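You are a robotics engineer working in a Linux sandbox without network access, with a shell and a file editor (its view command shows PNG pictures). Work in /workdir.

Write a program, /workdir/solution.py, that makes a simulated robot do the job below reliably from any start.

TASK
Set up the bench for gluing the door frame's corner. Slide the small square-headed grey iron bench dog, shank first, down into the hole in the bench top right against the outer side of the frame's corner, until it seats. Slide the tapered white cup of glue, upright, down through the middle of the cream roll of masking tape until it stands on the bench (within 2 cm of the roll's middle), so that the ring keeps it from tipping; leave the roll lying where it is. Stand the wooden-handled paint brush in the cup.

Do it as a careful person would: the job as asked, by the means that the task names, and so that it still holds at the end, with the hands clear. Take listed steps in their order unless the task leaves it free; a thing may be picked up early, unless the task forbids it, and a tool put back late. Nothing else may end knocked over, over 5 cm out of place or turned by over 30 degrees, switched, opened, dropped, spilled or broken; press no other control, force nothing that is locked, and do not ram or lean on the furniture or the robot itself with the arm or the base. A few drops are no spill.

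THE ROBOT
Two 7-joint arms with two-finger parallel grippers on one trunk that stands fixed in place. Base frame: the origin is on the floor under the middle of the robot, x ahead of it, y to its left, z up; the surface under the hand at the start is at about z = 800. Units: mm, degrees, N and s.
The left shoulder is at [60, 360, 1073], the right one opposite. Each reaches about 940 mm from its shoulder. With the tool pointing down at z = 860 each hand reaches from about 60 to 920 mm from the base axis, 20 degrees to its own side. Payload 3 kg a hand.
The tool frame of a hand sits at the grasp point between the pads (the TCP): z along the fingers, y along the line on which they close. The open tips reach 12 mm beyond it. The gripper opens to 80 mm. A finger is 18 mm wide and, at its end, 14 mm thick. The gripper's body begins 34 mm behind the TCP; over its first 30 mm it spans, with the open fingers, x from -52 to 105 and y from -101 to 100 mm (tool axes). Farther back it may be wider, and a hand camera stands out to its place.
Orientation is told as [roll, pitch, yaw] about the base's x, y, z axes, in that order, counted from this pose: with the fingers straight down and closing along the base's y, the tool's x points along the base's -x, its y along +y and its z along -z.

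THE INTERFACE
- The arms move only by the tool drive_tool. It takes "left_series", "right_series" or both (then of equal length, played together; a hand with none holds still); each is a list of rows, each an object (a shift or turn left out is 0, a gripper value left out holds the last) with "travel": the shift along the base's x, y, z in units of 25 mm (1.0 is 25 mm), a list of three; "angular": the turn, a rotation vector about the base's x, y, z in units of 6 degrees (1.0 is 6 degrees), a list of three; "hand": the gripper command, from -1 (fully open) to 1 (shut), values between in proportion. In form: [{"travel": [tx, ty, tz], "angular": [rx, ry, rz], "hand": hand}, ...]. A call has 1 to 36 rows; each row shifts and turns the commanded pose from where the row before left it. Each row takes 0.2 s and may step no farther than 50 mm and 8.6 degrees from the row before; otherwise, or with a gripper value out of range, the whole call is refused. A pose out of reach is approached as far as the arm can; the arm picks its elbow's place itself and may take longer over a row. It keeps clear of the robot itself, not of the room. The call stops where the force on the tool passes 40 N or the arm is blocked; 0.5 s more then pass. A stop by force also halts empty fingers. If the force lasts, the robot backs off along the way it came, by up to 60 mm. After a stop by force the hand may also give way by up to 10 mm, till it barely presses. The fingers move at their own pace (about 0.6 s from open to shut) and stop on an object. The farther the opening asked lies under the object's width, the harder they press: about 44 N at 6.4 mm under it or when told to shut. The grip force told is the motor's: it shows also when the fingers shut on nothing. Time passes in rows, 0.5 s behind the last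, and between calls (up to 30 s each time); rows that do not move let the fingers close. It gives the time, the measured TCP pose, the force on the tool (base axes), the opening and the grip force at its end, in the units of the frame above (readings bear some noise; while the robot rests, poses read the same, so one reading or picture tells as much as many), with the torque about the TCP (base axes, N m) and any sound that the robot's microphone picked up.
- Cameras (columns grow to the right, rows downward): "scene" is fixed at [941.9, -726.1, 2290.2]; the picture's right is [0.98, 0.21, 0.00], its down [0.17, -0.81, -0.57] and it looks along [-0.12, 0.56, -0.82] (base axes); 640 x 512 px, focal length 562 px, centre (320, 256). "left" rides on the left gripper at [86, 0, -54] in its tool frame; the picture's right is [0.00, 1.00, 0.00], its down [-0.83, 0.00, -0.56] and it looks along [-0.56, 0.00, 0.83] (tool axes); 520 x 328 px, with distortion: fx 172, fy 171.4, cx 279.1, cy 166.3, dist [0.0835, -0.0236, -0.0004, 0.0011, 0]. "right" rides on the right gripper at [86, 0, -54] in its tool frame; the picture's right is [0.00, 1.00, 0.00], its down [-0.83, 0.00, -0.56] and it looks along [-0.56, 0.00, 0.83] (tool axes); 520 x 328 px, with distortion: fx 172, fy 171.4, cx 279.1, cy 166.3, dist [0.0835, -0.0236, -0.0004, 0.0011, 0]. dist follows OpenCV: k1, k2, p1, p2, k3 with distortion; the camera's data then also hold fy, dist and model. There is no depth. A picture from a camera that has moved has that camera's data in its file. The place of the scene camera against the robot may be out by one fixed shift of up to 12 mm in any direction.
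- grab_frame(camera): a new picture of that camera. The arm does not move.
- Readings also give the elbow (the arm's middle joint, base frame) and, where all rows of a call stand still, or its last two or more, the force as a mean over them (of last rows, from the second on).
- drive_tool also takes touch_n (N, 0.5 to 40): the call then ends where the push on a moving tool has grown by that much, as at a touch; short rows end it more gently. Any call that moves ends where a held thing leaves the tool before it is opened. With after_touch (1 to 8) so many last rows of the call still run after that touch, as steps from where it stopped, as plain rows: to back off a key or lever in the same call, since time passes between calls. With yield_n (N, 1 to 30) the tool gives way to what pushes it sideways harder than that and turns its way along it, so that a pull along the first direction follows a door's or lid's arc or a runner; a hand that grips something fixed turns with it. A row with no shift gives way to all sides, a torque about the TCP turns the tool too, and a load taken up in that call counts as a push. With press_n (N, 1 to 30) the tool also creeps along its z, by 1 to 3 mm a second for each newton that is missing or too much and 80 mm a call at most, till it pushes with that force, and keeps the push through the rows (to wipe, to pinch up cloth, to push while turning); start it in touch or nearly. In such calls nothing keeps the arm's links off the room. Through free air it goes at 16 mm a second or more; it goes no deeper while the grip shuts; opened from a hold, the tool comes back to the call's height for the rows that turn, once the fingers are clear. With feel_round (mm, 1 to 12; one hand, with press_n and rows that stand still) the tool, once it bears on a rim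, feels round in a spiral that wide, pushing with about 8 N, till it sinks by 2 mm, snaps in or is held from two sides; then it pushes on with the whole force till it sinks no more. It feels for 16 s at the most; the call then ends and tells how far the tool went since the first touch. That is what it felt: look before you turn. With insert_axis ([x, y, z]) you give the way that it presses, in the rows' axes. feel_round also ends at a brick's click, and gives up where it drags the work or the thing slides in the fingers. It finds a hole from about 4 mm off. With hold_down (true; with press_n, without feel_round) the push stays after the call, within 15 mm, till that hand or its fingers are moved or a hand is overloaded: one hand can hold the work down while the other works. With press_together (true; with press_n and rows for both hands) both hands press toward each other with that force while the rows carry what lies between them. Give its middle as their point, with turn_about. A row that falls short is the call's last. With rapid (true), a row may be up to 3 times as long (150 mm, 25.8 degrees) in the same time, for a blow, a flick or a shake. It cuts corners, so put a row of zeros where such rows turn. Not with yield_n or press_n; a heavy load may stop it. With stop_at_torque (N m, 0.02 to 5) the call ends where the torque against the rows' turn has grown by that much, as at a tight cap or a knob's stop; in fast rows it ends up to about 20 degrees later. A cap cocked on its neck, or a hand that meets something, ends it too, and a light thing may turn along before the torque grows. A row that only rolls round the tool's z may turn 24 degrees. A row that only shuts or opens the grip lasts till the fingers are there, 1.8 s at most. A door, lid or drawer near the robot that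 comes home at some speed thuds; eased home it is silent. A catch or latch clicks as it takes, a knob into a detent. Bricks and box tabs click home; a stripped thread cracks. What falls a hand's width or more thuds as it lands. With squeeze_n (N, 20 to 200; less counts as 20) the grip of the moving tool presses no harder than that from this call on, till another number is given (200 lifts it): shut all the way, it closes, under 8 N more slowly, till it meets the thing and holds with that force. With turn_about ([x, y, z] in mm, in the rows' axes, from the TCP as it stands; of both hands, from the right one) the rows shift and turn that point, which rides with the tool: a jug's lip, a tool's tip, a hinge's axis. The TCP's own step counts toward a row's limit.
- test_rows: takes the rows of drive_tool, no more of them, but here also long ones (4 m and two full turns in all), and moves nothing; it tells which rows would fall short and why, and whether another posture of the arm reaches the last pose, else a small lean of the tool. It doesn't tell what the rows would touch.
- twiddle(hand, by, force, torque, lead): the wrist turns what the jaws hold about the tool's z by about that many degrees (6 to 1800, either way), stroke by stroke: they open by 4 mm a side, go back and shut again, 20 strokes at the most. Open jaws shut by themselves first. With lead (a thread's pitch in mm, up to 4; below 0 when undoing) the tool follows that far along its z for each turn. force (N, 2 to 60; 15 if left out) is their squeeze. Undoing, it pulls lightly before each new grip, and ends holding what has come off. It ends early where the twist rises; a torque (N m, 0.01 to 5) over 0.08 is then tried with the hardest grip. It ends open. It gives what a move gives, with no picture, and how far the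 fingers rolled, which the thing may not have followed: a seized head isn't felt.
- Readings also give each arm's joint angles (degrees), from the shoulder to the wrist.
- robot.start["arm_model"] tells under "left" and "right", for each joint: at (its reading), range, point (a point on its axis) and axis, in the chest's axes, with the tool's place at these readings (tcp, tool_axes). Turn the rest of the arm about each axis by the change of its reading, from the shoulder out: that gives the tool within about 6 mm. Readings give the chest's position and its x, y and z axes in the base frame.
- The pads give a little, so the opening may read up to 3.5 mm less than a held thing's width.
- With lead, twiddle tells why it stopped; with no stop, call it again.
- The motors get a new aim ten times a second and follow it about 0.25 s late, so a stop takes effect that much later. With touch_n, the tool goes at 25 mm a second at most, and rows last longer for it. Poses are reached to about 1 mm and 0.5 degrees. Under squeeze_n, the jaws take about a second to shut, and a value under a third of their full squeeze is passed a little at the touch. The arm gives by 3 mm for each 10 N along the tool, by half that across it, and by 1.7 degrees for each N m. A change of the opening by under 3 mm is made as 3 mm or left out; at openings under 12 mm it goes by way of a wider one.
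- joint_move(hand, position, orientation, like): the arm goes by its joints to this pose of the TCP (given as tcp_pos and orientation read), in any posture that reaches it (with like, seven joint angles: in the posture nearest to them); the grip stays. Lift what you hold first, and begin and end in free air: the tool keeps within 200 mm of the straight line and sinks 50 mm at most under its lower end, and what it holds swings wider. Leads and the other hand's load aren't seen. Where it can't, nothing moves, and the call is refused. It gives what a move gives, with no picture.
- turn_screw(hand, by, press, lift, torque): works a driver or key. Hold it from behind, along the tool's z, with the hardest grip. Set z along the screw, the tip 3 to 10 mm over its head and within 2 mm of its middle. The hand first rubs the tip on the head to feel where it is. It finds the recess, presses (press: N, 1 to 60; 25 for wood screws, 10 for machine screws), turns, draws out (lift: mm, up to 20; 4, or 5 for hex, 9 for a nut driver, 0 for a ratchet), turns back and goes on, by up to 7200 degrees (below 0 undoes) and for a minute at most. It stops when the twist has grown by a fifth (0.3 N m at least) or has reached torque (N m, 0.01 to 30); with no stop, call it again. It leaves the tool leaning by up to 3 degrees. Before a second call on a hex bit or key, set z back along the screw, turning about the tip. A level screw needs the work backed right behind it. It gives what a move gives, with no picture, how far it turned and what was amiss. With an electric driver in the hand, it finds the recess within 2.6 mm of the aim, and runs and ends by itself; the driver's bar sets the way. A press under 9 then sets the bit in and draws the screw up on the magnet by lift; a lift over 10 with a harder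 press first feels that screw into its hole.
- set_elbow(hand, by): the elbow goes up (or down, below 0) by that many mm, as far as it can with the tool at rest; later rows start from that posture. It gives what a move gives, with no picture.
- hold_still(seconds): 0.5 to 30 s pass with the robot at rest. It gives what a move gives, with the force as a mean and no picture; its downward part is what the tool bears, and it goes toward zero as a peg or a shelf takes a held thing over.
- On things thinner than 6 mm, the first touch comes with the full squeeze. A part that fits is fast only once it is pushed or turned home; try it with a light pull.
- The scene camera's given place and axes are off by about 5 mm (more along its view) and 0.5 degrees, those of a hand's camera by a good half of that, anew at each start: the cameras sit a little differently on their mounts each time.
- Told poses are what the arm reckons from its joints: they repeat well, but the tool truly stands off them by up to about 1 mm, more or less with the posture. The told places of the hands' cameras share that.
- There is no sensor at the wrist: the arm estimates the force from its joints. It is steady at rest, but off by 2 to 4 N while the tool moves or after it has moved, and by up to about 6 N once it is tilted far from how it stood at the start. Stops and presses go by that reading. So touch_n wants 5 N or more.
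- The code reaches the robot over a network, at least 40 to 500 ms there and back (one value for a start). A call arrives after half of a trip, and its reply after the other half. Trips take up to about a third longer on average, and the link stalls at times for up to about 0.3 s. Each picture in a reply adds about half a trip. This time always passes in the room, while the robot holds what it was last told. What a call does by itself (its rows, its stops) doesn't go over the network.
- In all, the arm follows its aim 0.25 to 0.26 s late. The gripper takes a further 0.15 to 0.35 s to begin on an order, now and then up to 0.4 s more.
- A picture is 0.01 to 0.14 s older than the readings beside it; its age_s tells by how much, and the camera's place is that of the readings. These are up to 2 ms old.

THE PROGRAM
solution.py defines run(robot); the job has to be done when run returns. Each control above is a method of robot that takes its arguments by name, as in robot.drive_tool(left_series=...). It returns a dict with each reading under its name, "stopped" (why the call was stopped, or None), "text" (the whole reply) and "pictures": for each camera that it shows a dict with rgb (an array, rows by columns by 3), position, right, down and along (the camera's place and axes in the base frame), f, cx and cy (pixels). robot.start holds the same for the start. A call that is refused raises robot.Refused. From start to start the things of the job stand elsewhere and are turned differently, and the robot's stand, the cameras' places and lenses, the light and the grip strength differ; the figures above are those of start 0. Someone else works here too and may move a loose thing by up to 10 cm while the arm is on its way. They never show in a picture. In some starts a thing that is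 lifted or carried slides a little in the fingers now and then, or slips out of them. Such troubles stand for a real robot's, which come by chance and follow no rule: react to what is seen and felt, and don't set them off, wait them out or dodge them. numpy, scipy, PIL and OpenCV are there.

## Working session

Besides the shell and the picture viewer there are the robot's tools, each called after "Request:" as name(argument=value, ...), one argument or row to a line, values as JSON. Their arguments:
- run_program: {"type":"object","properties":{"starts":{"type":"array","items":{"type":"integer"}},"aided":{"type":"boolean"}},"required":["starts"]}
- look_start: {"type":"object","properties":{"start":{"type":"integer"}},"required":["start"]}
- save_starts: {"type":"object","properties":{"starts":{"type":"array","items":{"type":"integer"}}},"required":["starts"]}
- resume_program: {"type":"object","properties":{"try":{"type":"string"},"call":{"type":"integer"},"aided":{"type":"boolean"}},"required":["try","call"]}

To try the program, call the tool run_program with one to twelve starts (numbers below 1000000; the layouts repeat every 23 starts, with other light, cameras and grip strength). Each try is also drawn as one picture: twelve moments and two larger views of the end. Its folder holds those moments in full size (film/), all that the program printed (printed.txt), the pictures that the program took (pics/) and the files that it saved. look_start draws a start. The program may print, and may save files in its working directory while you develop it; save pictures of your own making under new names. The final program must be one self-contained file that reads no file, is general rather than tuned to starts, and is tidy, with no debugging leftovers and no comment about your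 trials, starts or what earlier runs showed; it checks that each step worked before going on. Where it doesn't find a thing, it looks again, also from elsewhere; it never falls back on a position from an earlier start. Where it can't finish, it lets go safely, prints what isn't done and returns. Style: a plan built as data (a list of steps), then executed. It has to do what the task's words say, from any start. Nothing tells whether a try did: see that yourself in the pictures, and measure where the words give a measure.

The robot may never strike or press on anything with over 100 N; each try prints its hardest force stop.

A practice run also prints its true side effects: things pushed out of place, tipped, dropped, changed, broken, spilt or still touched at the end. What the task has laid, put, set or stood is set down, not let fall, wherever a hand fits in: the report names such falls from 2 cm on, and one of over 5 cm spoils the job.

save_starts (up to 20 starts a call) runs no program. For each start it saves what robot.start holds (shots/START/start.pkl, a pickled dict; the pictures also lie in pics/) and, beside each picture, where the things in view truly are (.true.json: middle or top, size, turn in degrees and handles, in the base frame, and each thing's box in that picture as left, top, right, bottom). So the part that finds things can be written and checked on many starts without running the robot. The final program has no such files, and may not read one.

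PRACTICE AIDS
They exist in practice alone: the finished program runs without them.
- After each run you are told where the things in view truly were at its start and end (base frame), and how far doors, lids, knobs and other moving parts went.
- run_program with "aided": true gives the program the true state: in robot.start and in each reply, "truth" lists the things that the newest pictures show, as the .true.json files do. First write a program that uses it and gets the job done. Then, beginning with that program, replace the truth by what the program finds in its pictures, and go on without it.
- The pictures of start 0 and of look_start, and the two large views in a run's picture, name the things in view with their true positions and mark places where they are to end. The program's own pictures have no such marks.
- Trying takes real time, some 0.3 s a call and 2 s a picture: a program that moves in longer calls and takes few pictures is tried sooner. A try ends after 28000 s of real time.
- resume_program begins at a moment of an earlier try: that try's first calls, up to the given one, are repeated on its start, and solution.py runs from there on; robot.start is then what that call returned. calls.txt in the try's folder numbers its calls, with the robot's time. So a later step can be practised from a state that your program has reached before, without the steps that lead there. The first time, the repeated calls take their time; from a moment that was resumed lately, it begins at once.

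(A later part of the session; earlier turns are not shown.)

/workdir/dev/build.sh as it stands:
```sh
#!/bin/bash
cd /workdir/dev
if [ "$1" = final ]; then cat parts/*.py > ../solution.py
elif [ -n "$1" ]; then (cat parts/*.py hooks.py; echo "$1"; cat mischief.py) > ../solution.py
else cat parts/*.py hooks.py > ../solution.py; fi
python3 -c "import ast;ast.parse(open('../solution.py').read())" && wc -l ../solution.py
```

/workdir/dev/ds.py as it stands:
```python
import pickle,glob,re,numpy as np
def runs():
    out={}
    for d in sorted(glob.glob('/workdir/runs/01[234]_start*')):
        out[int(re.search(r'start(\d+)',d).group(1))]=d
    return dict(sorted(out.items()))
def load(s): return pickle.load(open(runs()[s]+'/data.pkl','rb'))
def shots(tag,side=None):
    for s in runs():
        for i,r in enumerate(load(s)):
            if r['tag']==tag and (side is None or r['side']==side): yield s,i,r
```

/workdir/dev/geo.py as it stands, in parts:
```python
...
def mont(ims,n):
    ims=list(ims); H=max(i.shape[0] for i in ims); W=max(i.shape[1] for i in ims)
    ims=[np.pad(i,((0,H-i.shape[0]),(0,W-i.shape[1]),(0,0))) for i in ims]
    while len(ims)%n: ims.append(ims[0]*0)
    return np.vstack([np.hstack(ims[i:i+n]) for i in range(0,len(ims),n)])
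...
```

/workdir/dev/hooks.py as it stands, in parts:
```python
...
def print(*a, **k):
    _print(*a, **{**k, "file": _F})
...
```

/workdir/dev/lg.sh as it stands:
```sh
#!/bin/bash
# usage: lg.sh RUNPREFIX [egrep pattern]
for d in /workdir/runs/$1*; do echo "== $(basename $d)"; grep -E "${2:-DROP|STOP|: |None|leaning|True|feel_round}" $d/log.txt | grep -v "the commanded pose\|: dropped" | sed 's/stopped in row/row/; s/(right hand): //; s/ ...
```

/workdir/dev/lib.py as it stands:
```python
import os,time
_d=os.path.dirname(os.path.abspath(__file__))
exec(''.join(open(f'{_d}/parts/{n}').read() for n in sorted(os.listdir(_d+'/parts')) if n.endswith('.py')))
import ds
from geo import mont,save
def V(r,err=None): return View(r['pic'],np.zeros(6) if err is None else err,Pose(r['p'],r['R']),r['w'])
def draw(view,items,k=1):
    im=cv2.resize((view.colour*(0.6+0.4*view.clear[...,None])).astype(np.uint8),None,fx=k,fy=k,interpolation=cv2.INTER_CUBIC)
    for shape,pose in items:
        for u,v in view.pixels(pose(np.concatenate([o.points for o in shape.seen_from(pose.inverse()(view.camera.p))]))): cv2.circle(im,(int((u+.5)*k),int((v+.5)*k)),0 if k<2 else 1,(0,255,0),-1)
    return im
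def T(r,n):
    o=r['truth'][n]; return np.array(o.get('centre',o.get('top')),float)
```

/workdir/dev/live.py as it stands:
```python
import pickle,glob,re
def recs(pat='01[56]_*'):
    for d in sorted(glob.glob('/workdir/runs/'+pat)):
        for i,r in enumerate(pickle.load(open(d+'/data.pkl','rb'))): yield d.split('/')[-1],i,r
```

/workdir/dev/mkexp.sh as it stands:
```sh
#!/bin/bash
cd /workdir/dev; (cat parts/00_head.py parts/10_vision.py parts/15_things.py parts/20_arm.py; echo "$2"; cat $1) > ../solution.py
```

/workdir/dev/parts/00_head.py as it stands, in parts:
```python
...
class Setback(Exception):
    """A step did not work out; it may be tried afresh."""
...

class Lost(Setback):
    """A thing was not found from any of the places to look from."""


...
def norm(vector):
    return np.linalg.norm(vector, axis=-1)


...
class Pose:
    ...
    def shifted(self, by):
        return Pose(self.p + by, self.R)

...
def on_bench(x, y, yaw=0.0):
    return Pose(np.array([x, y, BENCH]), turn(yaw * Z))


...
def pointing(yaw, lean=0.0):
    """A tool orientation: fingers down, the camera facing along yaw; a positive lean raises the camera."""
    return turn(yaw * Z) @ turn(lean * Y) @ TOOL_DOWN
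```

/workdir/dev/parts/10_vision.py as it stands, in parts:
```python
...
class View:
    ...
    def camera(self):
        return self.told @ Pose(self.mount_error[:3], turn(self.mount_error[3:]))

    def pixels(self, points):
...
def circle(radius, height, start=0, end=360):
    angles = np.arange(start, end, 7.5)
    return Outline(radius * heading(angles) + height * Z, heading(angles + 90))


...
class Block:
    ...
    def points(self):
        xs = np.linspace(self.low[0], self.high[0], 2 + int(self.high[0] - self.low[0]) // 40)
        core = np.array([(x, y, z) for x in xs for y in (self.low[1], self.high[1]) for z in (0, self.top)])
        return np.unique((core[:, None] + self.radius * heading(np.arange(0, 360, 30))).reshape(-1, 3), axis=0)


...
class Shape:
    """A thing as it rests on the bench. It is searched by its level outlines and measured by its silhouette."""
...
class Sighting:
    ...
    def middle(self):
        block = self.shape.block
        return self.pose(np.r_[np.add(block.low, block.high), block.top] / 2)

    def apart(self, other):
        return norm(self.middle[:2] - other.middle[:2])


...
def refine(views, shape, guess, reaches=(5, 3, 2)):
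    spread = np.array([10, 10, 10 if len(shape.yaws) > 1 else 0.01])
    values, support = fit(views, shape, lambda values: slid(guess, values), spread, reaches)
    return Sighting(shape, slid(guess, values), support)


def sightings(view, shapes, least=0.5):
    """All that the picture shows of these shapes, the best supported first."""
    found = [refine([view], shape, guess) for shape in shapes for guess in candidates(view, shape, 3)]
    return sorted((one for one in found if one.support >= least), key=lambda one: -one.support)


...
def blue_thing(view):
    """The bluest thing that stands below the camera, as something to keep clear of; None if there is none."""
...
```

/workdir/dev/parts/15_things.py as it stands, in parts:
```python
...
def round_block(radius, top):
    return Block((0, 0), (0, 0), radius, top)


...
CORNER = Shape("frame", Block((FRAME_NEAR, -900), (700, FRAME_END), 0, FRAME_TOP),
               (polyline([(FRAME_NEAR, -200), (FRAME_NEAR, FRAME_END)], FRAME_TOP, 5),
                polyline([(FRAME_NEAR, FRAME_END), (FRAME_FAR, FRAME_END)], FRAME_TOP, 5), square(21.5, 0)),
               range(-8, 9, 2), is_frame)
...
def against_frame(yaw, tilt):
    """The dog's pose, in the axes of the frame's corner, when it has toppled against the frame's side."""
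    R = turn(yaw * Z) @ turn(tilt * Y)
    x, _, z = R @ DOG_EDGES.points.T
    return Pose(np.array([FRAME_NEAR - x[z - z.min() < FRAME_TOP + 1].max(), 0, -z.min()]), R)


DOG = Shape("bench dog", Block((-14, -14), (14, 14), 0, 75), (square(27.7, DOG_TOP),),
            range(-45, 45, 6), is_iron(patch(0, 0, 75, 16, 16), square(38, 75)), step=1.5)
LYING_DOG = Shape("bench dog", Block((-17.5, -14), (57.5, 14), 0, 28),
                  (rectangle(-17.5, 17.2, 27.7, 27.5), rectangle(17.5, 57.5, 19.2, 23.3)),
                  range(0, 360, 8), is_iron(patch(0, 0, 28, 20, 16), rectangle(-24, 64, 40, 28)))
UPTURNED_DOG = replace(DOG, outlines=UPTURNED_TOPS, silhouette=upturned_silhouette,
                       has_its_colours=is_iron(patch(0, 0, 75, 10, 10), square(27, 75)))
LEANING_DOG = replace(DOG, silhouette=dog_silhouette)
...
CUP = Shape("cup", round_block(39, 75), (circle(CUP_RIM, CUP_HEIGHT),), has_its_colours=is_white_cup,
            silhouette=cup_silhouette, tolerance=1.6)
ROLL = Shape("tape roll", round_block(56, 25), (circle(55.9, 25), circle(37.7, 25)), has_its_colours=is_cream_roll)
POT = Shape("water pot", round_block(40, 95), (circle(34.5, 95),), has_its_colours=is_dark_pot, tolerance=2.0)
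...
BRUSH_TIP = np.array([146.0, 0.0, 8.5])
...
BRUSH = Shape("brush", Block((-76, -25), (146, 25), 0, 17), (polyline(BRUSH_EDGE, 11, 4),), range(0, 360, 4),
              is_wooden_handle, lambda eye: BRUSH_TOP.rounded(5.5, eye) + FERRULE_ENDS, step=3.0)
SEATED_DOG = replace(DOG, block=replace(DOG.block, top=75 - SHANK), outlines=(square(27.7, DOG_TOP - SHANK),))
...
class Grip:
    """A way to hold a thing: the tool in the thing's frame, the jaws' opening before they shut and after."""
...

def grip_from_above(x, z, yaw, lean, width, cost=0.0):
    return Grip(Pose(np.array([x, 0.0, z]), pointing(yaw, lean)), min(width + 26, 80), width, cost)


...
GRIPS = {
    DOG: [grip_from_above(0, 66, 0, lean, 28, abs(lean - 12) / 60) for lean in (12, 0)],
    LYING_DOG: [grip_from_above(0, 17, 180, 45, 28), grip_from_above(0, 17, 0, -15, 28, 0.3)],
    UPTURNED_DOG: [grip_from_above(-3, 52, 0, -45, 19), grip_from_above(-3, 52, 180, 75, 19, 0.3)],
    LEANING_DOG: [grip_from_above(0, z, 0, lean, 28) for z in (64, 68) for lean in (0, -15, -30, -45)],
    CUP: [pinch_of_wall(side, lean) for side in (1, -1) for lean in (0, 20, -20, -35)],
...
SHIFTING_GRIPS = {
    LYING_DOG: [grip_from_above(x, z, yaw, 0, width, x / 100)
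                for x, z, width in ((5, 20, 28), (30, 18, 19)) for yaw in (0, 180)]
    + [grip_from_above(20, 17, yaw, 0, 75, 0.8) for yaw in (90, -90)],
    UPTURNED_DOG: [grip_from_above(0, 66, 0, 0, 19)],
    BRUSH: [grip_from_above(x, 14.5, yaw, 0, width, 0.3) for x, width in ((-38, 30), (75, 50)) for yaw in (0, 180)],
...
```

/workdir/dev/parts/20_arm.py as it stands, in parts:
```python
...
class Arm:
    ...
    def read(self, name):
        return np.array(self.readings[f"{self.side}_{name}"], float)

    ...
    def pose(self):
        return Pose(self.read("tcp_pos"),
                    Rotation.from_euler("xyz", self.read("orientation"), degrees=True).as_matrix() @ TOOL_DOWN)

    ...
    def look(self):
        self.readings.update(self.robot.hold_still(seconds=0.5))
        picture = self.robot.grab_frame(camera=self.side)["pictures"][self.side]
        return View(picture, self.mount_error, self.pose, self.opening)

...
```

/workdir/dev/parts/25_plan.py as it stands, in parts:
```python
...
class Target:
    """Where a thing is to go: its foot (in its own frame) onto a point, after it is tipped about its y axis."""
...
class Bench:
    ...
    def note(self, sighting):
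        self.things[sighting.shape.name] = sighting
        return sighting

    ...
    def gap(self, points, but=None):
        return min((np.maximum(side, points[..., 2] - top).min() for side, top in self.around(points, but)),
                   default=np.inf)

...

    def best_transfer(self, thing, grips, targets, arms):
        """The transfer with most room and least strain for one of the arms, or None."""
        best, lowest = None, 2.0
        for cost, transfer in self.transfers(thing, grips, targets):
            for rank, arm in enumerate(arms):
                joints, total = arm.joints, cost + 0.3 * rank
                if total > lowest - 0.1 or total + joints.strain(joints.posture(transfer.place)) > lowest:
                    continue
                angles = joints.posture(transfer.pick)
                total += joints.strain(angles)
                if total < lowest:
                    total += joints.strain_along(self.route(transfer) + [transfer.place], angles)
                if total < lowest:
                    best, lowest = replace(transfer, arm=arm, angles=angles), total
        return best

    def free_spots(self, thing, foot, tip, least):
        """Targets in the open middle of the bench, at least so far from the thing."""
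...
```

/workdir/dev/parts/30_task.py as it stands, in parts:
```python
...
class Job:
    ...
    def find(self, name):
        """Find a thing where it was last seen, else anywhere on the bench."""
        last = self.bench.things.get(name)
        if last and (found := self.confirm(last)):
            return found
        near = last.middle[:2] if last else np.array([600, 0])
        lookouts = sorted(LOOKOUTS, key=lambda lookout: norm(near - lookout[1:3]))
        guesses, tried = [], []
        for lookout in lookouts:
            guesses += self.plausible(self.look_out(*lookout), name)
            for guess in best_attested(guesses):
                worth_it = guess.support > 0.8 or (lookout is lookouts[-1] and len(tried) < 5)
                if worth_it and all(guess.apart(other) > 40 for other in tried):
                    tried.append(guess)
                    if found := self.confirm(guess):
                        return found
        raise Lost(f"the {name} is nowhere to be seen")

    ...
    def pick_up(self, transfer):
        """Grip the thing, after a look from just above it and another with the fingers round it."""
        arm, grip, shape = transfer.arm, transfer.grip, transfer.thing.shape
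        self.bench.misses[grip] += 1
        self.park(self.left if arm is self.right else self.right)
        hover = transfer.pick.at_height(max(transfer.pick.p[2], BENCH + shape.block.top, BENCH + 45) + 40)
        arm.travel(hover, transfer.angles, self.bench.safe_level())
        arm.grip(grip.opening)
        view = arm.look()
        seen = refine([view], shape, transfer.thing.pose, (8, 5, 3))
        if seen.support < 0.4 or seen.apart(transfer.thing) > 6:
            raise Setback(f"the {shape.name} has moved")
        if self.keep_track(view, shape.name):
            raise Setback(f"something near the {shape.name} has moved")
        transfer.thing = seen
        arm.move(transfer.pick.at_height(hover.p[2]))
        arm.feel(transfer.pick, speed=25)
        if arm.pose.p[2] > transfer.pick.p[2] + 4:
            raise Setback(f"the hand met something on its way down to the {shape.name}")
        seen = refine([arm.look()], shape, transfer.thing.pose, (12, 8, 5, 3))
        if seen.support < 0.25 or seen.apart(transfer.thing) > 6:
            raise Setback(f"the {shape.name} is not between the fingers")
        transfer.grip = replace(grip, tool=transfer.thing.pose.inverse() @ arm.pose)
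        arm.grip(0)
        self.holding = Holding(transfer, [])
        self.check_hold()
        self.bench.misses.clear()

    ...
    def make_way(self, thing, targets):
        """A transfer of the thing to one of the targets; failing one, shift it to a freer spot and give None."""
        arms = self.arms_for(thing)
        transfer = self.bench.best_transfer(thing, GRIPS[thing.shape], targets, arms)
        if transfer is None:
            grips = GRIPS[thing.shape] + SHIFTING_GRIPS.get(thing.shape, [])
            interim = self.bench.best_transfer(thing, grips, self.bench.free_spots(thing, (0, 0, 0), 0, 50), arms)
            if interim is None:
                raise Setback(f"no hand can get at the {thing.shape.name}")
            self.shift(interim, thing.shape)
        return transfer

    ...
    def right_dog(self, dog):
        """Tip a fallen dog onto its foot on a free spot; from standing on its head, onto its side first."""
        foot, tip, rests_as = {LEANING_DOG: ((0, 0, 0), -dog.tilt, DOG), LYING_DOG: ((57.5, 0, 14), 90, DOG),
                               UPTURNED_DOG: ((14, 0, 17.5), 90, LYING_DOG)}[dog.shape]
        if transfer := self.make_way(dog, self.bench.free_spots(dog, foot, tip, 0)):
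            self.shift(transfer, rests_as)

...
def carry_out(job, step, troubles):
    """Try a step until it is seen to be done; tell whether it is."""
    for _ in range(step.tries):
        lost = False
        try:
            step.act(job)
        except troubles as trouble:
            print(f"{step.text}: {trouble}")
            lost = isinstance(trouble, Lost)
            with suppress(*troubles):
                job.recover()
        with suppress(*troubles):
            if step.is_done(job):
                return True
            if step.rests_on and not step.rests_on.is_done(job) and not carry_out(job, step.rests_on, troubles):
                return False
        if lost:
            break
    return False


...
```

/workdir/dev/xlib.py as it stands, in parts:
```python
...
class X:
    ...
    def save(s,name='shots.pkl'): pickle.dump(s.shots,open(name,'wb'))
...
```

View /workdir/dev/a.png

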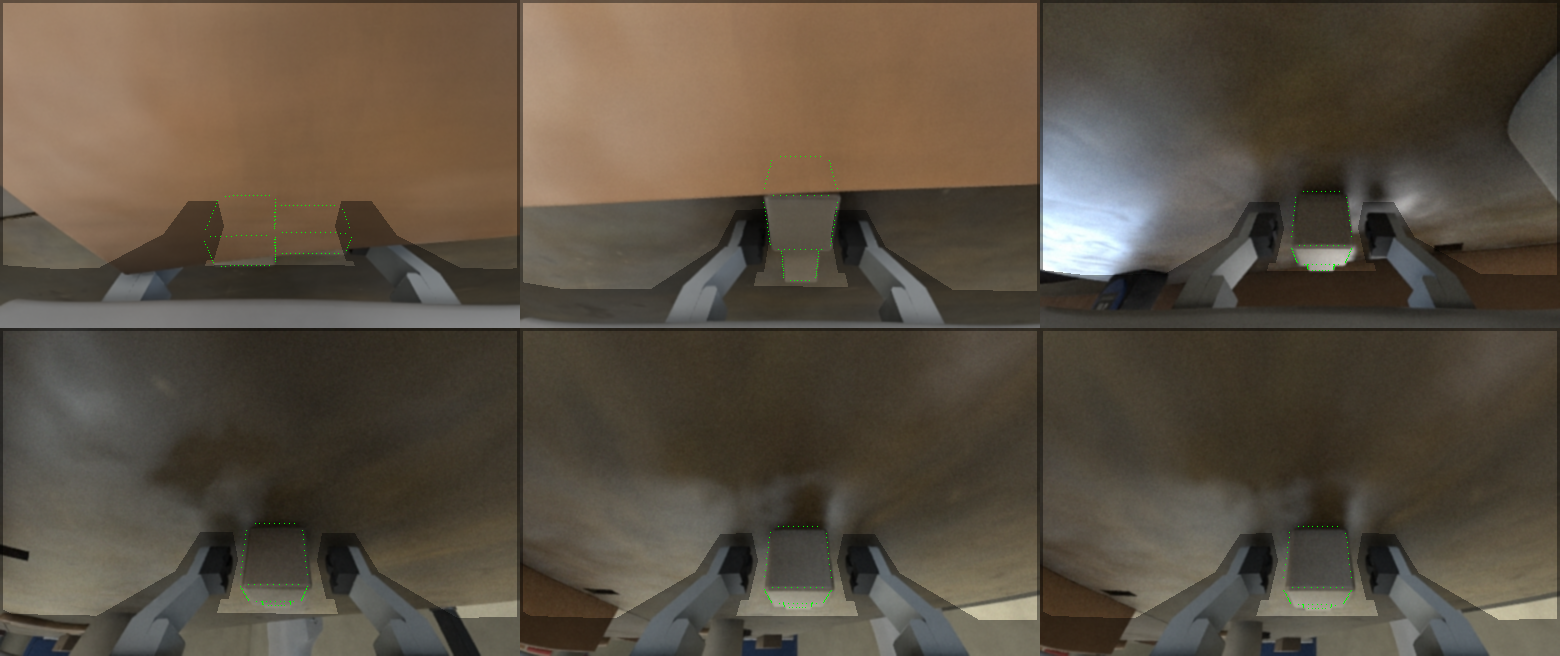

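```bash
cd /workdir/dev; cat plantest.py; python3 - <<'EOF'
p='parts/30_task.py'; s=open(p).read()
s=s.replace('''        seen = refine([arm.look()], shape, transfer.thing.pose, (12, 8, 5, 3))
        if seen.support < 0.25 or seen.apart(transfer.thing) > 6:
            raise Setback(f"the {shape.name} is not between the fingers")
''','''        if shape in (CUP, BRUSH):
            seen = refine([arm.look()], shape, transfer.thing.pose, (12, 8, 5, 3))
            if seen.support < 0.25 or seen.apart(transfer.thing) > 6:
                raise Setback(f"the {shape.name} is not between the fingers")
''')
s=s.replace('''"""Grip the thing, after a look from just above it and another with the fingers round it."""''','''"""Grip the thing after a look from just above it; if it could be caught at a wrong place, after another."""''')
open(p,'w').write(s)
EOF
```

```text
from lib import *
import pickle,sys
np.set_printoptions(precision=0,suppress=True,linewidth=200)
class Rb: pass
for s in ds.runs():
    rb=Rb(); rb.start=pickle.load(open(f'../shots/{s%23}/start.pkl','rb')); job=Job(rb); D=ds.load(s); t0=D[5]['truth']; t=D[-1]['truth']; b=job.bench
    hole=on_bench(*T(D[-1],'dog hole')[:2]); b.note(Sighting(CORNER,hole))
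    def P(o,back=0): return on_bench(*o['centre'][:2],o['yaw'])@Pose(-back*X,np.eye(3))
    dog=b.note(Sighting(DOG,P(t0['iron bench dog']))); cup=b.note(Sighting(CUP,on_bench(*t['glue cup']['centre'][:2]))); roll=b.note(Sighting(ROLL,P(t['masking tape']))); br=b.note(Sighting(BRUSH,P(t['paint brush'],39)))
    b.note(Sighting(POT,hole.shifted([292,600,0]))); b.note(blue_thing(V(D[0])))
    def go(th,tg,grips=None):
        t=time.time(); grips=grips or GRIPS[th.shape]; r=b.best_transfer(th,grips,tg,job.arms_for(th)); dt=time.time()-t
        if r is None: print(f'   {th.shape.name} NONE {dt:.1f}s',end=''); return
        ro=b.route(r); st=r.arm.joints.strain_along(ro+[r.place],r.angles)
        print(f'   {th.shape.name[-5:]} {r.arm.side[0]} g{grips.index(r.grip)} y{bearing(r.pick.R@-X):.0f} sw{r.swing:.0f} st{r.arm.joints.strain(r.angles):.1f}/{st:.1f} h{max(p.p[2] for p in ro)-r.pick.p[2]:.0f} {dt:.1f}s',end=''); return r
    print(s%23,end='')
    go(dog,[Target(hole.p-40*Z,square_with=0,approach=-18*X)]); b.note(Sighting(SEATED_DOG,hole))
    go(cup,[Target(roll.pose.p)]); b.note(Sighting(CUP,roll.pose))
    if not go(br,[Target(roll.pose.p+7*Z,BRUSH_TIP,tip=90)]): go(br,b.free_spots(br,(0,0,0),0,50),GRIPS[BRUSH]+SHIFTING_GRIPS[BRUSH])
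    print()
```

```bash
cd /workdir/dev; cat > plantest2.py <<'EOF'
from lib import *
import pickle,sys,collections
np.set_printoptions(precision=0,suppress=True,linewidth=200)
class Rb: pass
rng=np.random.default_rng(int(sys.argv[2])); kind=sys.argv[1]; N=int(sys.argv[3]); cnt=collections.Counter(); bad=[]
class Shifted(Exception): pass
def fake(tr,shape): cnt['shift' if tr.target.tip==0 else 'right']+=1; cnt[f"g{(GRIPS[tr.thing.shape]+SHIFTING_GRIPS.get(tr.thing.shape,[])).index(tr.grip)}"]+=1
for s in ds.runs():
    rb=Rb(); rb.start=pickle.load(open(f'../shots/{s%23}/start.pkl','rb')); job=Job(rb); D=ds.load(s); t0=D[5]['truth']; t=D[-1]['truth']; b=job.bench; job.shift=fake
    hole=on_bench(*T(D[-1],'dog hole')[:2]); b.note(Sighting(CORNER,hole))
    def P(o,back=0): return on_bench(*o['centre'][:2],o['yaw'])@Pose(-back*X,np.eye(3))
    d0=P(t0['iron bench dog']).p; b.note(Sighting(CUP,on_bench(*t['glue cup']['centre'][:2]))); roll=b.note(Sighting(ROLL,P(t['masking tape']))); br=b.note(Sighting(BRUSH,P(t['paint brush'],39)))
    b.note(Sighting(POT,hole.shifted([292,600,0]))); b.note(blue_thing(V(D[0]))); k=0
    while k<N:
        p=d0+rng.uniform()*(hole.p-d0)+np.r_[rng.normal(size=2)*35,0]
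        if kind=='lean': th=Sighting(LEANING_DOG,hole@against_frame(rng.uniform(-25,25),rng.uniform(15,65)).shifted((p-hole.p)*Y))
        elif kind=='brush':
            b.note(Sighting(SEATED_DOG,hole)); b.note(Sighting(CUP,roll.pose)); p=br.pose.p+rng.uniform(0,.8)*(roll.pose.p-br.pose.p)+np.r_[rng.normal(size=2)*35,0]; th=Sighting(BRUSH,on_bench(*p[:2],br.yaw+rng.normal()*45))
        else: th=Sighting({'lie':LYING_DOG,'down':UPTURNED_DOG,'up':DOG}[kind],on_bench(*p[:2],rng.uniform(0,360)))
        if kind!='lean' and b.gap(th.pose(th.shape.block.points()),th.shape.name)<0: continue
        k+=1; b.note(th)
        try:
            if kind=='up': cnt['direct']+=bool(job.make_way(th,[Target(hole.p-40*Z,square_with=0,approach=-18*X)]))
            elif kind=='brush': cnt['direct']+=bool(job.make_way(th,[Target(roll.pose.p+7*Z,BRUSH_TIP,tip=90)]))
            else: job.right_dog(th)
        except Setback: cnt['NONE']+=1; bad.append(f"{s%23}:{(th.middle-(roll.pose.p if kind=='brush' else hole.p))[:2]}y{th.yaw:.0f}t{th.tilt:.0f}")
print(kind,dict(sorted(cnt.items())),' '.join(bad[:10]))
EOF
(python3 plantest2.py lie 1 6; python3 plantest2.py up 1 3) & (python3 plantest2.py lean 1 3; python3 plantest2.py down 1 2;  python3 plantest2.py brush 1 2); wait
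```

```text
lean {'NONE': 2, 'g0': 12, 'g1': 3, 'g2': 3, 'g3': 6, 'g4': 8, 'g5': 22, 'g6': 11, 'g7': 2, 'right': 66, 'shift': 1} 2:[-24.  27.]y24t63 2:[-25. -60.]y-17t63
lie {'NONE': 5, 'g0': 40, 'g1': 31, 'g2': 23, 'g3': 9, 'g4': 11, 'g5': 9, 'g6': 7, 'g7': 3, 'right': 71, 'shift': 62} 4:[ -18. -196.]y93t-0 4:[-32. -33.]y83t-0 21:[-15. -63.]y-65t-0 0:[-25.  -9.]y65t-0 0:[-133. -101.]y-173t-0
up {'direct': 69} 
down {'g0': 31, 'g1': 11, 'g2': 4, 'right': 42, 'shift': 4} 
brush {'direct': 42, 'g0': 2, 'g3': 1, 'g6': 1, 'shift': 4} 
```

```bash
cd /workdir/dev; python3 - <<'EOF'
p='parts/25_plan.py'; s=open(p).read()
s=s.replace('''    def best_transfer(self, thing, grips, targets, arms):
        """The transfer with most room and least strain for one of the arms, or None."""
        best, lowest = None, 2.0
''','''    def best_transfer(self, thing, grips, targets, arms, limit):
        """The transfer with most room and least strain for one of the arms; None if all cost more than the limit."""
        best, lowest = None, limit
''')
open(p,'w').write(s)
p='parts/30_task.py'; s=open(p).read()
s=s.replace("GRIPS[thing.shape], targets, arms)","GRIPS[thing.shape], targets, arms, 2.0)")
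s=s.replace('''            interim = self.bench.best_transfer(thing, grips, self.bench.free_spots(thing, (0, 0, 0), 0, 50), arms)
            if interim is None:
                raise Setback(f"no hand''','''            spots = self.bench.free_spots(thing, (0, 0, 0), 0, 50)
            interim = self.bench.best_transfer(thing, grips, spots, arms, 5.0)
            if interim is None:
                raise DeadEnd(f"no hand''')
s=s.replace("raise Lost(","raise DeadEnd(").replace('''        lost = False
''','''        dead_end = False
''').replace("lost = isinstance(trouble, Lost)","dead_end = isinstance(trouble, DeadEnd)").replace("        if lost:\n","        if dead_end:\n")
open(p,'w').write(s)
p='parts/00_head.py'; s=open(p).read()
s=s.replace('''class Lost(Setback):
    """A thing was not found from any of the places to look from."""''','''class DeadEnd(Setback):
    """A thing is seen from nowhere or out of both hands' reach, so a further try is of no use."""''')
open(p,'w').write(s)
p='parts/15_things.py'; s=open(p).read()
s=s.replace('''def grip_from_above(x, z, yaw, lean, width, cost=0.0):
    return Grip(Pose(np.array([x, 0.0, z]), pointing(yaw, lean)), min(width + 26, 80), width, cost)''','''def grip_from_above(x, z, yaw, lean, width, cost=0.0, play=26):
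    return Grip(Pose(np.array([x, 0.0, z]), pointing(yaw, lean)), min(width + play, 80), width, cost)''')
s=s.replace('''    LYING_DOG: [grip_from_above(x, z, yaw, 0, width, x / 100)
                for x, z, width in ((5, 20, 28), (30, 18, 19)) for yaw in (0, 180)]
    + [grip_from_above(20, 17, yaw, 0, 75, 0.8) for yaw in (90, -90)],
''','''    LYING_DOG: [grip_from_above(x, z, yaw, 0, width, x / 100 + 2 / play, play) for yaw in (0, 180)
                for x, z, width in ((5, 22, 28), (30, 19, 19)) for play in (26, 10)]
    + [grip_from_above(20, 18, yaw, lean, 75, 0.8) for yaw in (90, -90) for lean in (0, 20)],
''')
s=s.replace("for z in (64, 68) for lean in (0, -15, -30, -45)]","for z in (60, 67) for lean in (0, -15, -30, -45, -60)]")
open(p,'w').write(s)
EOF
(python3 plantest2.py lie 1 6; python3 plantest2.py lie 2 5) & (python3 plantest2.py lean 1 4;  python3 plantest2.py brush 2 4); wait
```

```text
lean {'NONE': 1, 'g0': 14, 'g1': 5, 'g2': 8, 'g3': 7, 'g4': 6, 'g5': 13, 'g6': 21, 'g7': 15, 'g8': 2, 'right': 90, 'shift': 1} 2:[-24.  27.]y24t63
lie {'g0': 40, 'g1': 31, 'g10': 2, 'g11': 5, 'g12': 3, 'g13': 3, 'g2': 20, 'g3': 7, 'g4': 8, 'g5': 1, 'g6': 8, 'g7': 5, 'g8': 5, 'right': 71, 'shift': 67} 
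brush {'direct': 82, 'g0': 1, 'g3': 1, 'g4': 1, 'g5': 3, 'g6': 4, 'shift': 10} 
lie {'g0': 41, 'g1': 26, 'g10': 1, 'g13': 5, 'g2': 12, 'g3': 6, 'g4': 5, 'g5': 1, 'g6': 12, 'g7': 2, 'g8': 2, 'g9': 2, 'right': 67, 'shift': 48} 
```

```bash
cd /workdir/dev; sed -i 's/for lean in (0, -15, -30, -45, -60)\]/for lean in (0, -15, -30, -45)]/' parts/15_things.py; ./build.sh 'DROPS={"brush":4}; ROWS=(3,15); TWIST=(5,30)'
```

```text
1531 ../solution.py
```

Request:
run_program(
  starts=[53,54,55,58,59],
  aided=true,
)

```text
start 53: the program ran to its end; ended at 507 s after 304 calls; force stops 0; side effects: none; picture: runs/026_start53/film.png
truly, at the start (base frame, mm): iron bench dog middle [595.0, -357.0, 837.0], turned 180.0 degrees; dog hole top [648.0, -230.0, 760.0], turned -90.0 degrees; glue cup middle [724.0, -19.0, 838.0], turned -21.0 degrees; bench end top [1130.0, 400.0, 800.0], turned -90.0 degrees; paint brush middle [584.0, 92.0, 808.0], turned 118.0 degrees; masking tape middle [756.0, 193.0, 812.0], turned -90.0 degrees
truly, at the end (base frame, mm): iron bench dog middle [647.0, -231.0, 797.0], turned 180.0 degrees; dog hole top [648.0, -230.0, 760.0], turned -90.0 degrees; glue cup middle [758.0, 191.0, 838.0], turned -20.0 degrees; bench end top [1130.0, 400.0, 800.0], turned -90.0 degrees; paint brush middle [749.0, 221.0, 908.0], turned -72.0 degrees; packing block middle [350.0, 550.0, 820.0], turned -90.0 degrees; packing block middle [500.0, 550.0, 820.0], turned -90.0 degrees; tape measure middle [587.0, -590.0, 833.0], turned -90.0 degrees

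start 54: the program ran to its end; ended at 249 s after 150 calls; force stops 0; side effects: none; picture: runs/026_start54/film.png
truly, at the start (base frame, mm): iron bench dog middle [523.0, -331.0, 837.0], turned -92.0 degrees; dog hole top [598.0, -130.0, 760.0], turned -90.0 degrees; glue cup middle [503.0, -119.0, 838.0], turned 127.0 degrees; bench end top [1080.0, 500.0, 800.0], turned -90.0 degrees; paint brush middle [478.0, 99.0, 808.0], turned 131.0 degrees; tape measure middle [537.0, -490.0, 833.0], turned -90.0 degrees
truly, at the end (base frame, mm): iron bench dog middle [597.0, -130.0, 797.0], turned -89.0 degrees; dog hole top [598.0, -130.0, 760.0], turned -90.0 degrees; glue cup middle [503.0, -119.0, 838.0], turned 127.0 degrees; bench end top [1080.0, 500.0, 800.0], turned -90.0 degrees; paint brush middle [478.0, 99.0, 808.0], turned 131.0 degrees; packing block middle [450.0, 650.0, 820.0], turned -90.0 degrees; packing block middle [300.0, 650.0, 820.0], turned -90.0 degrees; tape measure middle [537.0, -490.0, 833.0], turned -90.0 degrees

start 55: the program ran to its end; ended at 678 s after 362 calls; force stops 0; side effects: none; picture: runs/026_start55/film.png
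truly, at the start (base frame, mm): iron bench dog middle [546.0, -104.0, 837.0], turned -49.0 degrees; dog hole top [648.0, -30.0, 760.0], turned -90.0 degrees; glue cup middle [717.0, 348.0, 838.0], turned 46.0 degrees; bench end top [1130.0, 600.0, 800.0], turned -90.0 degrees; paint brush middle [583.0, 146.0, 808.0], turned -76.0 degrees; packing block middle [500.0, 750.0, 820.0], turned -90.0 degrees
truly, at the end (base frame, mm): iron bench dog middle [649.0, -30.0, 797.0], turned -89.0 degrees; glue cup middle [844.0, 448.0, 838.0], turned 45.0 degrees; bench end top [1130.0, 600.0, 800.0], turned -90.0 degrees; paint brush middle [841.0, 416.0, 908.0], turned 85.0 degrees; packing block middle [350.0, 750.0, 820.0], turned -90.0 degrees; packing block middle [500.0, 750.0, 820.0], turned -90.0 degrees; tape measure middle [587.0, -390.0, 833.0], turned -90.0 degrees

start 58: the program ran to its end; ended at 226 s after 158 calls; force stops 0; side effects: none; picture: runs/026_start58/film.png
truly, at the start (base frame, mm): iron bench dog middle [504.0, -441.0, 837.0], turned 140.0 degrees; dog hole top [598.0, -180.0, 760.0], turned -90.0 degrees; glue cup middle [416.0, -33.0, 838.0], turned -162.0 degrees; bench end top [1080.0, 450.0, 800.0], turned -90.0 degrees; paint brush middle [418.0, 150.0, 808.0], turned 64.0 degrees; tape measure middle [537.0, -540.0, 833.0], turned -90.0 degrees
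truly, at the end (base frame, mm): iron bench dog middle [597.0, -180.0, 797.0], turned 179.0 degrees; dog hole top [598.0, -180.0, 760.0], turned -90.0 degrees; glue cup middle [416.0, -33.0, 838.0], turned -162.0 degrees; bench end top [1080.0, 450.0, 800.0], turned -90.0 degrees; paint brush middle [418.0, 150.0, 808.0], turned 64.0 degrees; packing block middle [450.0, 600.0, 820.0], turned -90.0 degrees; packing block middle [300.0, 600.0, 820.0], turned -90.0 degrees; tape measure middle [537.0, -540.0, 833.0], turned -90.0 degrees

start 59: the program ran to its end; ended at 424 s after 292 calls; force stops 0; side effects: none; picture: runs/026_start59/film.png
truly, at the start (base frame, mm): iron bench dog middle [556.0, -254.0, 837.0], turned -153.0 degrees; dog hole top [598.0, -80.0, 760.0], turned -90.0 degrees; glue cup middle [345.0, 158.0, 838.0], turned -92.0 degrees; paint brush middle [343.0, 407.0, 808.0], turned 125.0 degrees; masking tape middle [641.0, 475.0, 812.0], turned -90.0 degrees; packing block middle [450.0, 700.0, 820.0], turned -90.0 degrees
truly, at the end (base frame, mm): iron bench dog middle [598.0, -80.0, 797.0], turned -180.0 degrees; dog hole top [598.0, -80.0, 760.0], turned -90.0 degrees; glue cup middle [642.0, 476.0, 838.0], turned -92.0 degrees; bench end top [1080.0, 550.0, 800.0], turned -90.0 degrees; paint brush middle [625.0, 503.0, 908.0], turned -58.0 degrees; packing block middle [450.0, 700.0, 820.0], turned -90.0 degrees; packing block middle [300.0, 700.0, 820.0], turned -90.0 degrees; tape measure middle [537.0, -440.0, 833.0], turned -90.0 degrees
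```

```bash
cd /workdir/dev; ./lg.sh 026 'DROP|STOP|: |None|leaning|brush_stands True|cup_stands False|rest False' | uniq -f1 | head -120
```

```text
== 026_start53
[265] DROP brush row 3 [572.0, 117.0, 808.0] tilt 0 yaw 115.0
[310] DROP brush row 8 [563.0, 200.0, 808.0] tilt 0 yaw 118.0
[363] DROP brush row 14 [637.0, 289.0, 808.0] tilt 0 yaw 111.0
[414] DROP brush row 12 [628.0, 110.0, 808.0] tilt 0 yaw 107.0
[502] brush_stands True #61
Done: the dog is seated, the cup stands in the roll and the brush in the cup.
== 026_start54
[180] confirm None #18
[192] confirm None #21
stand the cup in the tape roll: the tape roll is nowhere to be seen
[246] cup_stands False #31
Not done: stand the cup in the tape roll; stand the brush in the cup.
== 026_start55
[298] DROP brush row 3 [609.0, 155.0, 808.0] tilt 0 yaw -82.0
stand the brush in the cup: the hand met something on its way down to the brush
[399] DROP brush row 4 [668.0, 259.0, 808.0] tilt 0 yaw -91.0
[456] DROP brush row 3 [676.0, 259.0, 808.0] tilt 0 yaw -90.0
[514] DROP brush row 8 [747.0, 266.0, 808.0] tilt 0 yaw -101.0
[565] STOP [711.3 365.4 912.8] row 8 the held thing left the tool; the comman
[669] brush_stands True #70
Done: the dog is seated, the cup stands in the roll and the brush in the cup.
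== 026_start58
[164] confirm None #20
[173] confirm None #23
stand the cup in the tape roll: the tape roll is nowhere to be seen
[224] cup_stands False #33
Not done: stand the cup in the tape roll; stand the brush in the cup.
== 026_start59
[232] DROP brush row 3 [362.0, 401.0, 808.0] tilt 0 yaw 125.0
[271] DROP brush row 3 [371.0, 411.0, 808.0] tilt 0 yaw 127.0
[310] DROP brush row 5 [422.0, 373.0, 808.0] tilt 0 yaw 119.0
[348] DROP brush row 7 [512.0, 322.0, 808.0] tilt 0 yaw 122.0
[421] brush_stands True #59
Done: the dog is seated, the cup stands in the roll and the brush in the cup.
```

```bash
cd /workdir/dev; grep -h "survey\|cal " ../runs/026_start5[48]/log.txt | cut -c1-200; cat > t19.py <<'EOF'
from lib import *
import pickle
ims=[]
for run,ii in (('026_start54',(17,18,20)),('026_start58',(18,19,20))):
    D=pickle.load(open(f'../runs/{run}/data.pkl','rb'))
    for i in ii:
        r=D[i]; v=V(r,r['err']); c=T(r,'masking tape'); p=on_bench(*c[:2])
        ss=sightings(v,[ROLL],0.2); s=refine([v],ROLL,p)
        print(run,i,r['tag'],c,f"at truth {s.support:.2f} {(s.pose.p-p.p).round(1)}",[(x.pose.p[:2].round(),round(x.support,2)) for x in ss], v.camera.p.round())
        u,w=v.pixels(c[None])[0].astype(int); im=draw(v,[(ROLL,s.pose)],3); u=min(max(u,85),435); w=min(max(w,65),263); ims.append(im[3*(w-65):3*(w+65),3*(u-85):3*(u+85)])
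save('a.png',mont(ims,3))
EOF
python3 t19.py
```

```text
[30] cal right CORNER [ 598.5 -129.9] yaw 0 sup 0.91 err [0.5 0.1] [-1.7 -0.8  0.1 -0.   0.3  0.1]
[57] cal left CORNER [ 597.6 -131. ] yaw 0 sup 0.92 err [-0.4 -1. ] [-2.2  2.4 -1.8 -0.   0.   0. ]
[92] survey CORNER[ 959. -534.]0.91; tape measure[ 539. -491.]1.00/2; ROLL[829. 323.]0.97/2; CUP[ 503. -122.]0.82/3; POT[894. 471.]0.80/4; BRUSH[481.  95.]1.00/5; DOG[ 525. -332.]1.00/3
[26] cal right CORNER [ 597.8 -180.9] yaw 0 sup 0.91 err [-0.2 -0.9] [-2.1  4.5 -1.1 -0.  -0.   0.3]
[50] cal left CORNER [ 598.3 -180.2] yaw 0 sup 0.98 err [ 0.3 -0.2] [ 1.4 -1.9 -2.7 -0.2  0.1  0.1]
[77] survey CORNER[ 957. -586.]0.91; tape measure[ 537. -542.]1.00/2; ROLL[758. 388.]1.00/1; CUP[415. -32.]0.86/2; POT[890. 420.]0.61/0; BRUSH[416. 146.]0.97/5; DOG[ 504. -443.]0.97/2
026_start54 17 find/confirm/look_at [829. 325. 812.] at truth 0.55 [-0.5 -0.8  0. ] [(array([829., 324.]), np.float64(0.56))] [ 738.  264. 1003.]
026_start54 18 find/confirm/look_at [829. 325. 812.] at truth 0.53 [-0.4 -1.7  0. ] [(array([829., 323.]), np.float64(0.52)), (array([984., 351.]), np.float64(0.49))] [ 737.  376. 1004.]
026_start54 20 find/confirm/look_at [829. 325. 812.] at truth 0.62 [-0.4 -1.   0. ] [(array([829., 324.]), np.float64(0.65))] [ 737.  266. 1003.]
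026_start58 18 find/confirm/look_at [759. 388. 812.] at truth 0.57 [ 0.4 -0.9  0. ] [(array([759., 387.]), np.float64(0.58))] [ 664.  446. 1002.]
026_start58 19 find/confirm/look_at [759. 388. 812.] at truth 0.75 [0.1 0.6 0. ] [(array([759., 389.]), np.float64(0.72))] [ 663.  310. 1002.]
026_start58 20 find/confirm/look_at [759. 388. 812.] at truth 0.52 [ 1.1 -2.3  0. ] [(array([760., 386.]), np.float64(0.53))] [ 664.  470. 1002.]
```

View /workdir/dev/a.png

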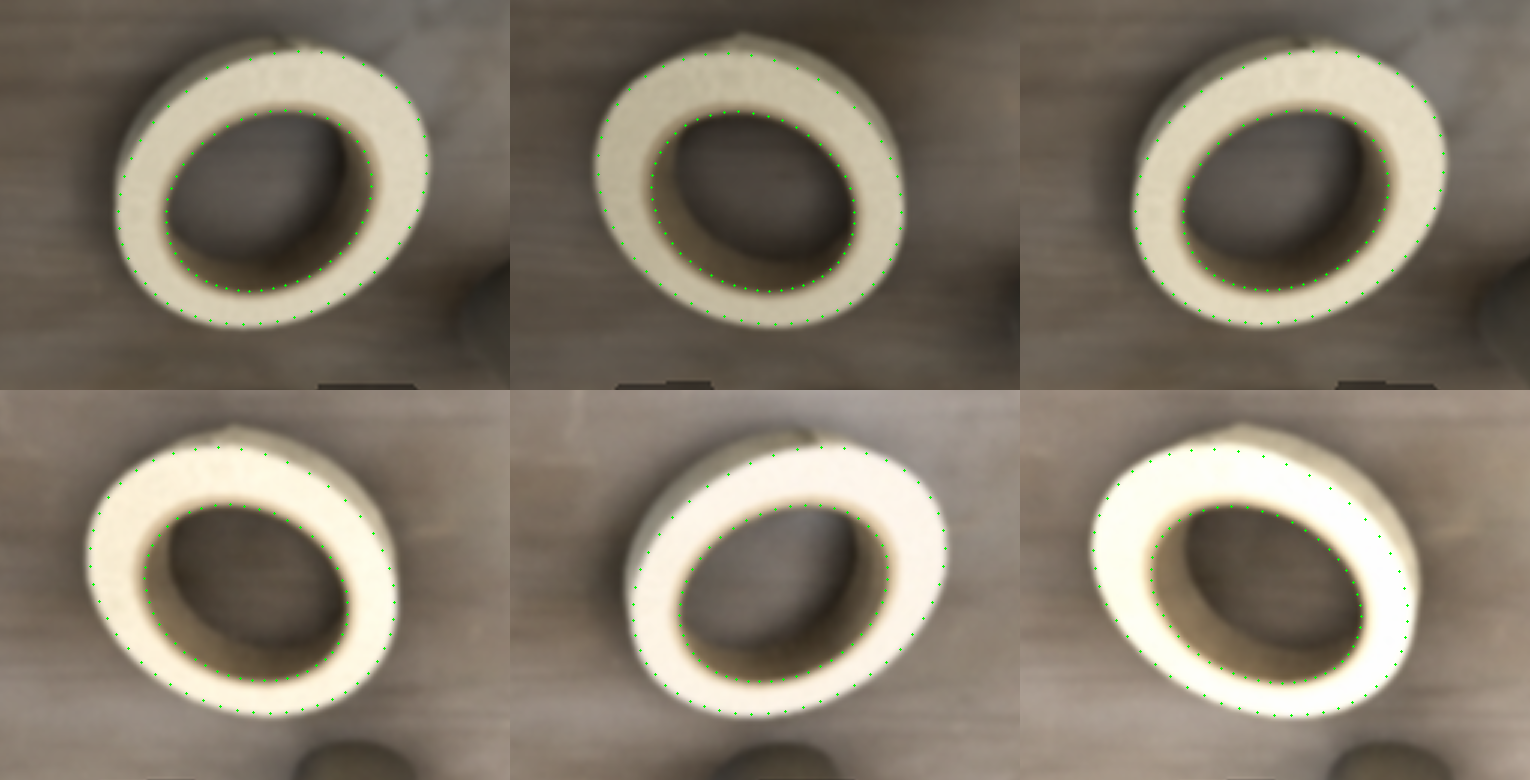

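```bash
cd /workdir/dev; cat > t20.py <<'EOF'
from lib import *
import live,pickle,glob
np.set_printoptions(precision=2,suppress=True,linewidth=200)
pairs=[]
for d in sorted(glob.glob('../runs/01[5-7]_*')+glob.glob('../runs/02[236]_*')):
    D=pickle.load(open(d+'/data.pkl','rb'))
    for a,b in zip(D,D[1:]):
        if 'confirm' in a['tag'] and 'confirm' in b['tag'] and 'masking tape' in a['truth']:
            c=T(a,'masking tape'); v=[V(x,x['err']) for x in (a,b)]
            if all(norm(w.pixels(c[None])[0]-(279,142))<90 and norm(w.camera.p-c)<240 for w in v) and norm(T(a,'glue cup')-c)>60: pairs.append((v,on_bench(*c[:2])))
print(len(pairs)); pickle.dump([( [ (w.colour,) for w in v],p.p) for v,p in pairs][:0],open('/tmp/x','wb'))
for ro,ri,h,tol in ((55.9,37.7,25,1),(56.5,37.7,25,1),(56.9,38.5,25,1),(56.9,39.5,25,1),(56.5,38.5,25,1.6),(56.5,38.7,25,2.0),(56.5,39,24,2.0),(56.5,38.7,26,2.0)):
    sh=replace(ROLL,outlines=(circle(ro,h),circle(ri,h)),tolerance=tol)
    S=[refine(v,sh,p) for v,p in pairs]; e=np.array([s.pose.p-p.p for s,(v,p) in zip(S,pairs)])[:,:2]
    so=[refine(v,replace(sh,outlines=sh.outlines[:1]),p).support for v,p in pairs]
    print(ro,ri,h,tol,np.percentile([s.support for s in S],[0,10,50]),'outer',np.percentile(so,[0,10,50]),e.mean(0),norm(e).max().round(2))
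EOF
python3 t20.py; cd ../runs; for k in DOG CUP BRUSH LYING_DOG; do echo -n "$k: "; cat 01[5-7]*/printed.txt 022*/printed.txt 02[356]*/log.txt | grep "confirm $k" | grep -o "sup [0-9.]*" | cut -c5- | sort | head -6 | tr '\n' ' '; echo; done
```

```text
38
55.9 37.7 25 1 [0.52 0.57 0.67] outer [0.39 0.43 0.59] [ 0.04 -0.19] 1.74
56.5 37.7 25 1 [0.69 0.76 0.88] outer [0.66 0.79 0.95] [ 0.3  -0.18] 1.78
56.9 38.5 25 1 [0.71 0.82 0.97] outer [0.69 0.84 0.98] [ 0.61 -0.26] 1.98
56.9 39.5 25 1 [0.54 0.57 0.65] outer [0.69 0.84 0.98] [ 0.67 -0.45] 2.3
56.5 38.5 25 1.6 [0.83 0.97 0.99] outer [0.82 0.96 0.99] [ 0.55 -0.25] 2.01
56.5 38.7 25 2.0 [0.92 0.99 1.  ] outer [0.85 0.99 1.  ] [ 0.63 -0.29] 2.01
56.5 39 24 2.0 [0.78 0.89 0.97] outer [0.75 0.89 0.98] [ 1.44 -0.32] 2.68
56.5 38.7 26 2.0 [0.98 0.99 1.  ] outer [0.98 0.99 1.  ] [-0.08 -0.27] 1.64
DOG: 0.83 0.85 0.88 0.88 0.88 0.90 
CUP: 0.67 0.87 0.90 0.90 0.92 0.92 
BRUSH: 0.71 0.75 0.76 0.79 0.79 0.82 
LYING_DOG: 0.88 0.88 0.88 0.89 0.90 0.90 
```

```bash
cd /workdir/dev; sed -i 's/^for ro,ri,h,tol in .*/for ro,ri,h,tol in ((56.5,38.2,25.5,1.5),(56.5,38.2,26,1.5),(56.3,38.2,26,1.5),(56.7,38.4,26,1.5),(56.5,38.2,26,1),(56.3,38,26.5,1)):/' t20.py; python3 t20.py; cd ../runs; grep -H "confirm CUP" 01[5-7]*/printed.txt 022*/printed.txt 02[356]*/log.txt | grep "sup 0.[67]"; grep -H "confirm BRUSH" 01[5-7]*/printed.txt 022*/printed.txt 02[356]*/log.txt | grep "sup 0.[67]"
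```

```text
38
56.5 38.2 25.5 1.5 [0.87 0.98 0.99] outer [0.84 0.98 1.  ] [ 0.13 -0.22] 1.79
56.5 38.2 26 1.5 [0.98 0.99 1.  ] outer [0.95 0.99 1.  ] [-0.16 -0.26] 1.68
56.3 38.2 26 1.5 [0.94 0.99 1.  ] outer [0.86 0.99 0.99] [-0.21 -0.25] 1.68
56.7 38.4 26 1.5 [0.98 0.99 1.  ] outer [0.98 0.99 1.  ] [-0.03 -0.29] 1.74
56.5 38.2 26 1 [0.89 0.97 0.99] outer [0.86 0.98 0.99] [-0.16 -0.26] 1.68
56.3 38 26.5 1 [0.95 0.97 0.99] outer [0.94 0.97 0.99] [-0.57 -0.25] 2.12
015_start24/printed.txt:[290] confirm CUP [925.7 277.6] yaw -0 sup 0.67 err [336.7 121.6] #41
016_start32/printed.txt:[256] confirm BRUSH [503.3 208.6] yaw -84 sup 0.75 err [-0.7  4.6] #31
026_start55/log.txt:[373] confirm BRUSH [642.4 250. ] yaw -86 sup 0.71 err [-0.6  0. ] #38
026_start55/log.txt:[487] confirm BRUSH [675.5 258.8] yaw -90 sup 0.79 err [-0.5 -0.2] #50
026_start55/log.txt:[540] confirm BRUSH [746.  266.1] yaw -101 sup 0.79 err [-1.   0.1] #56
026_start55/log.txt:[595] confirm BRUSH [726.2 321.3] yaw -97 sup 0.76 err [-0.8 -0.7] #62
```

```bash
cd /workdir/dev; python3 - <<'EOF'
p='parts/15_things.py'; s=open(p).read()
s=s.replace('''ROLL = Shape("tape roll", round_block(56, 25), (circle(55.9, 25), circle(37.7, 25)), has_its_colours=is_cream_roll)''','''ROLL = Shape("tape roll", round_block(57, 26), (circle(56.7, 26), circle(38.4, 26)), has_its_colours=is_cream_roll,
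             tolerance=1.5)''')
open(p,'w').write(s)
EOF
cat > t21.py <<'EOF'
from lib import *
import pickle,glob,collections
np.set_printoptions(precision=2,suppress=True,linewidth=200)
pairs=[]; near=collections.defaultdict(list); falses=collections.defaultdict(list)
for d in sorted(glob.glob('../runs/01[67]_*')+glob.glob('../runs/02[236]_*')):
    D=pickle.load(open(d+'/data.pkl','rb'))
    for a,b in zip(D,D[1:]):
        o=a['truth'].get('paint brush')
        if o and o['tilt']==0: p=on_bench(*o['centre'][:2],o['yaw'])@Pose(-39*X,np.eye(3)); c=np.array(o['centre'])
        if 'confirm' in a['tag'] and 'confirm' in b['tag'] and o and o['tilt']==0:
            v=[V(x,x['err']) for x in (a,b)]
            if all(norm(w.pixels(c[None])[0]-(279,142))<90 and 240<norm(w.camera.p-c)<290 for w in v): pairs.append((v,p))
    for a in D[7:12]:
        v=V(a,a['err'])
        for sh,n in ((replace(BRUSH,tolerance=1.5),'paint brush'),(ROLL,'masking tape')):
            for s in sightings(v,[sh],0.3):
                if n in D[11]['truth'] and norm(s.middle[:2]-T(D[11],n)[:2])>25: falses[n].append((round(s.support,2),d[-2:],s.middle[:2].round().tolist()))
for tol in (1,1.5):
    S=[refine(v,replace(BRUSH,tolerance=tol),p) for v,p in pairs]; print(len(S),tol,np.percentile([s.support for s in S],[0,10,50]))
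for n,f in falses.items(): print(n,sorted(f)[::-1][:5])
EOF
python3 t21.py
```

```text
38 1 [0.76 0.83 0.93]
38 1.5 [0.81 0.86 0.95]
masking tape [(np.float64(0.52), '27', [983.0, 348.0]), (np.float64(0.47), '31', [986.0, 350.0]), (np.float64(0.44), '58', [986.0, 301.0]), (np.float64(0.44), '54', [992.0, 342.0]), (np.float64(0.44), '40', [1038.0, 345.0])]
paint brush [(np.float64(0.62), '27', [977.0, 621.0]), (np.float64(0.57), '30', [790.0, 634.0]), (np.float64(0.57), '30', [790.0, 633.0]), (np.float64(0.54), '53', [792.0, 629.0]), (np.float64(0.51), '54', [983.0, 620.0])]
```

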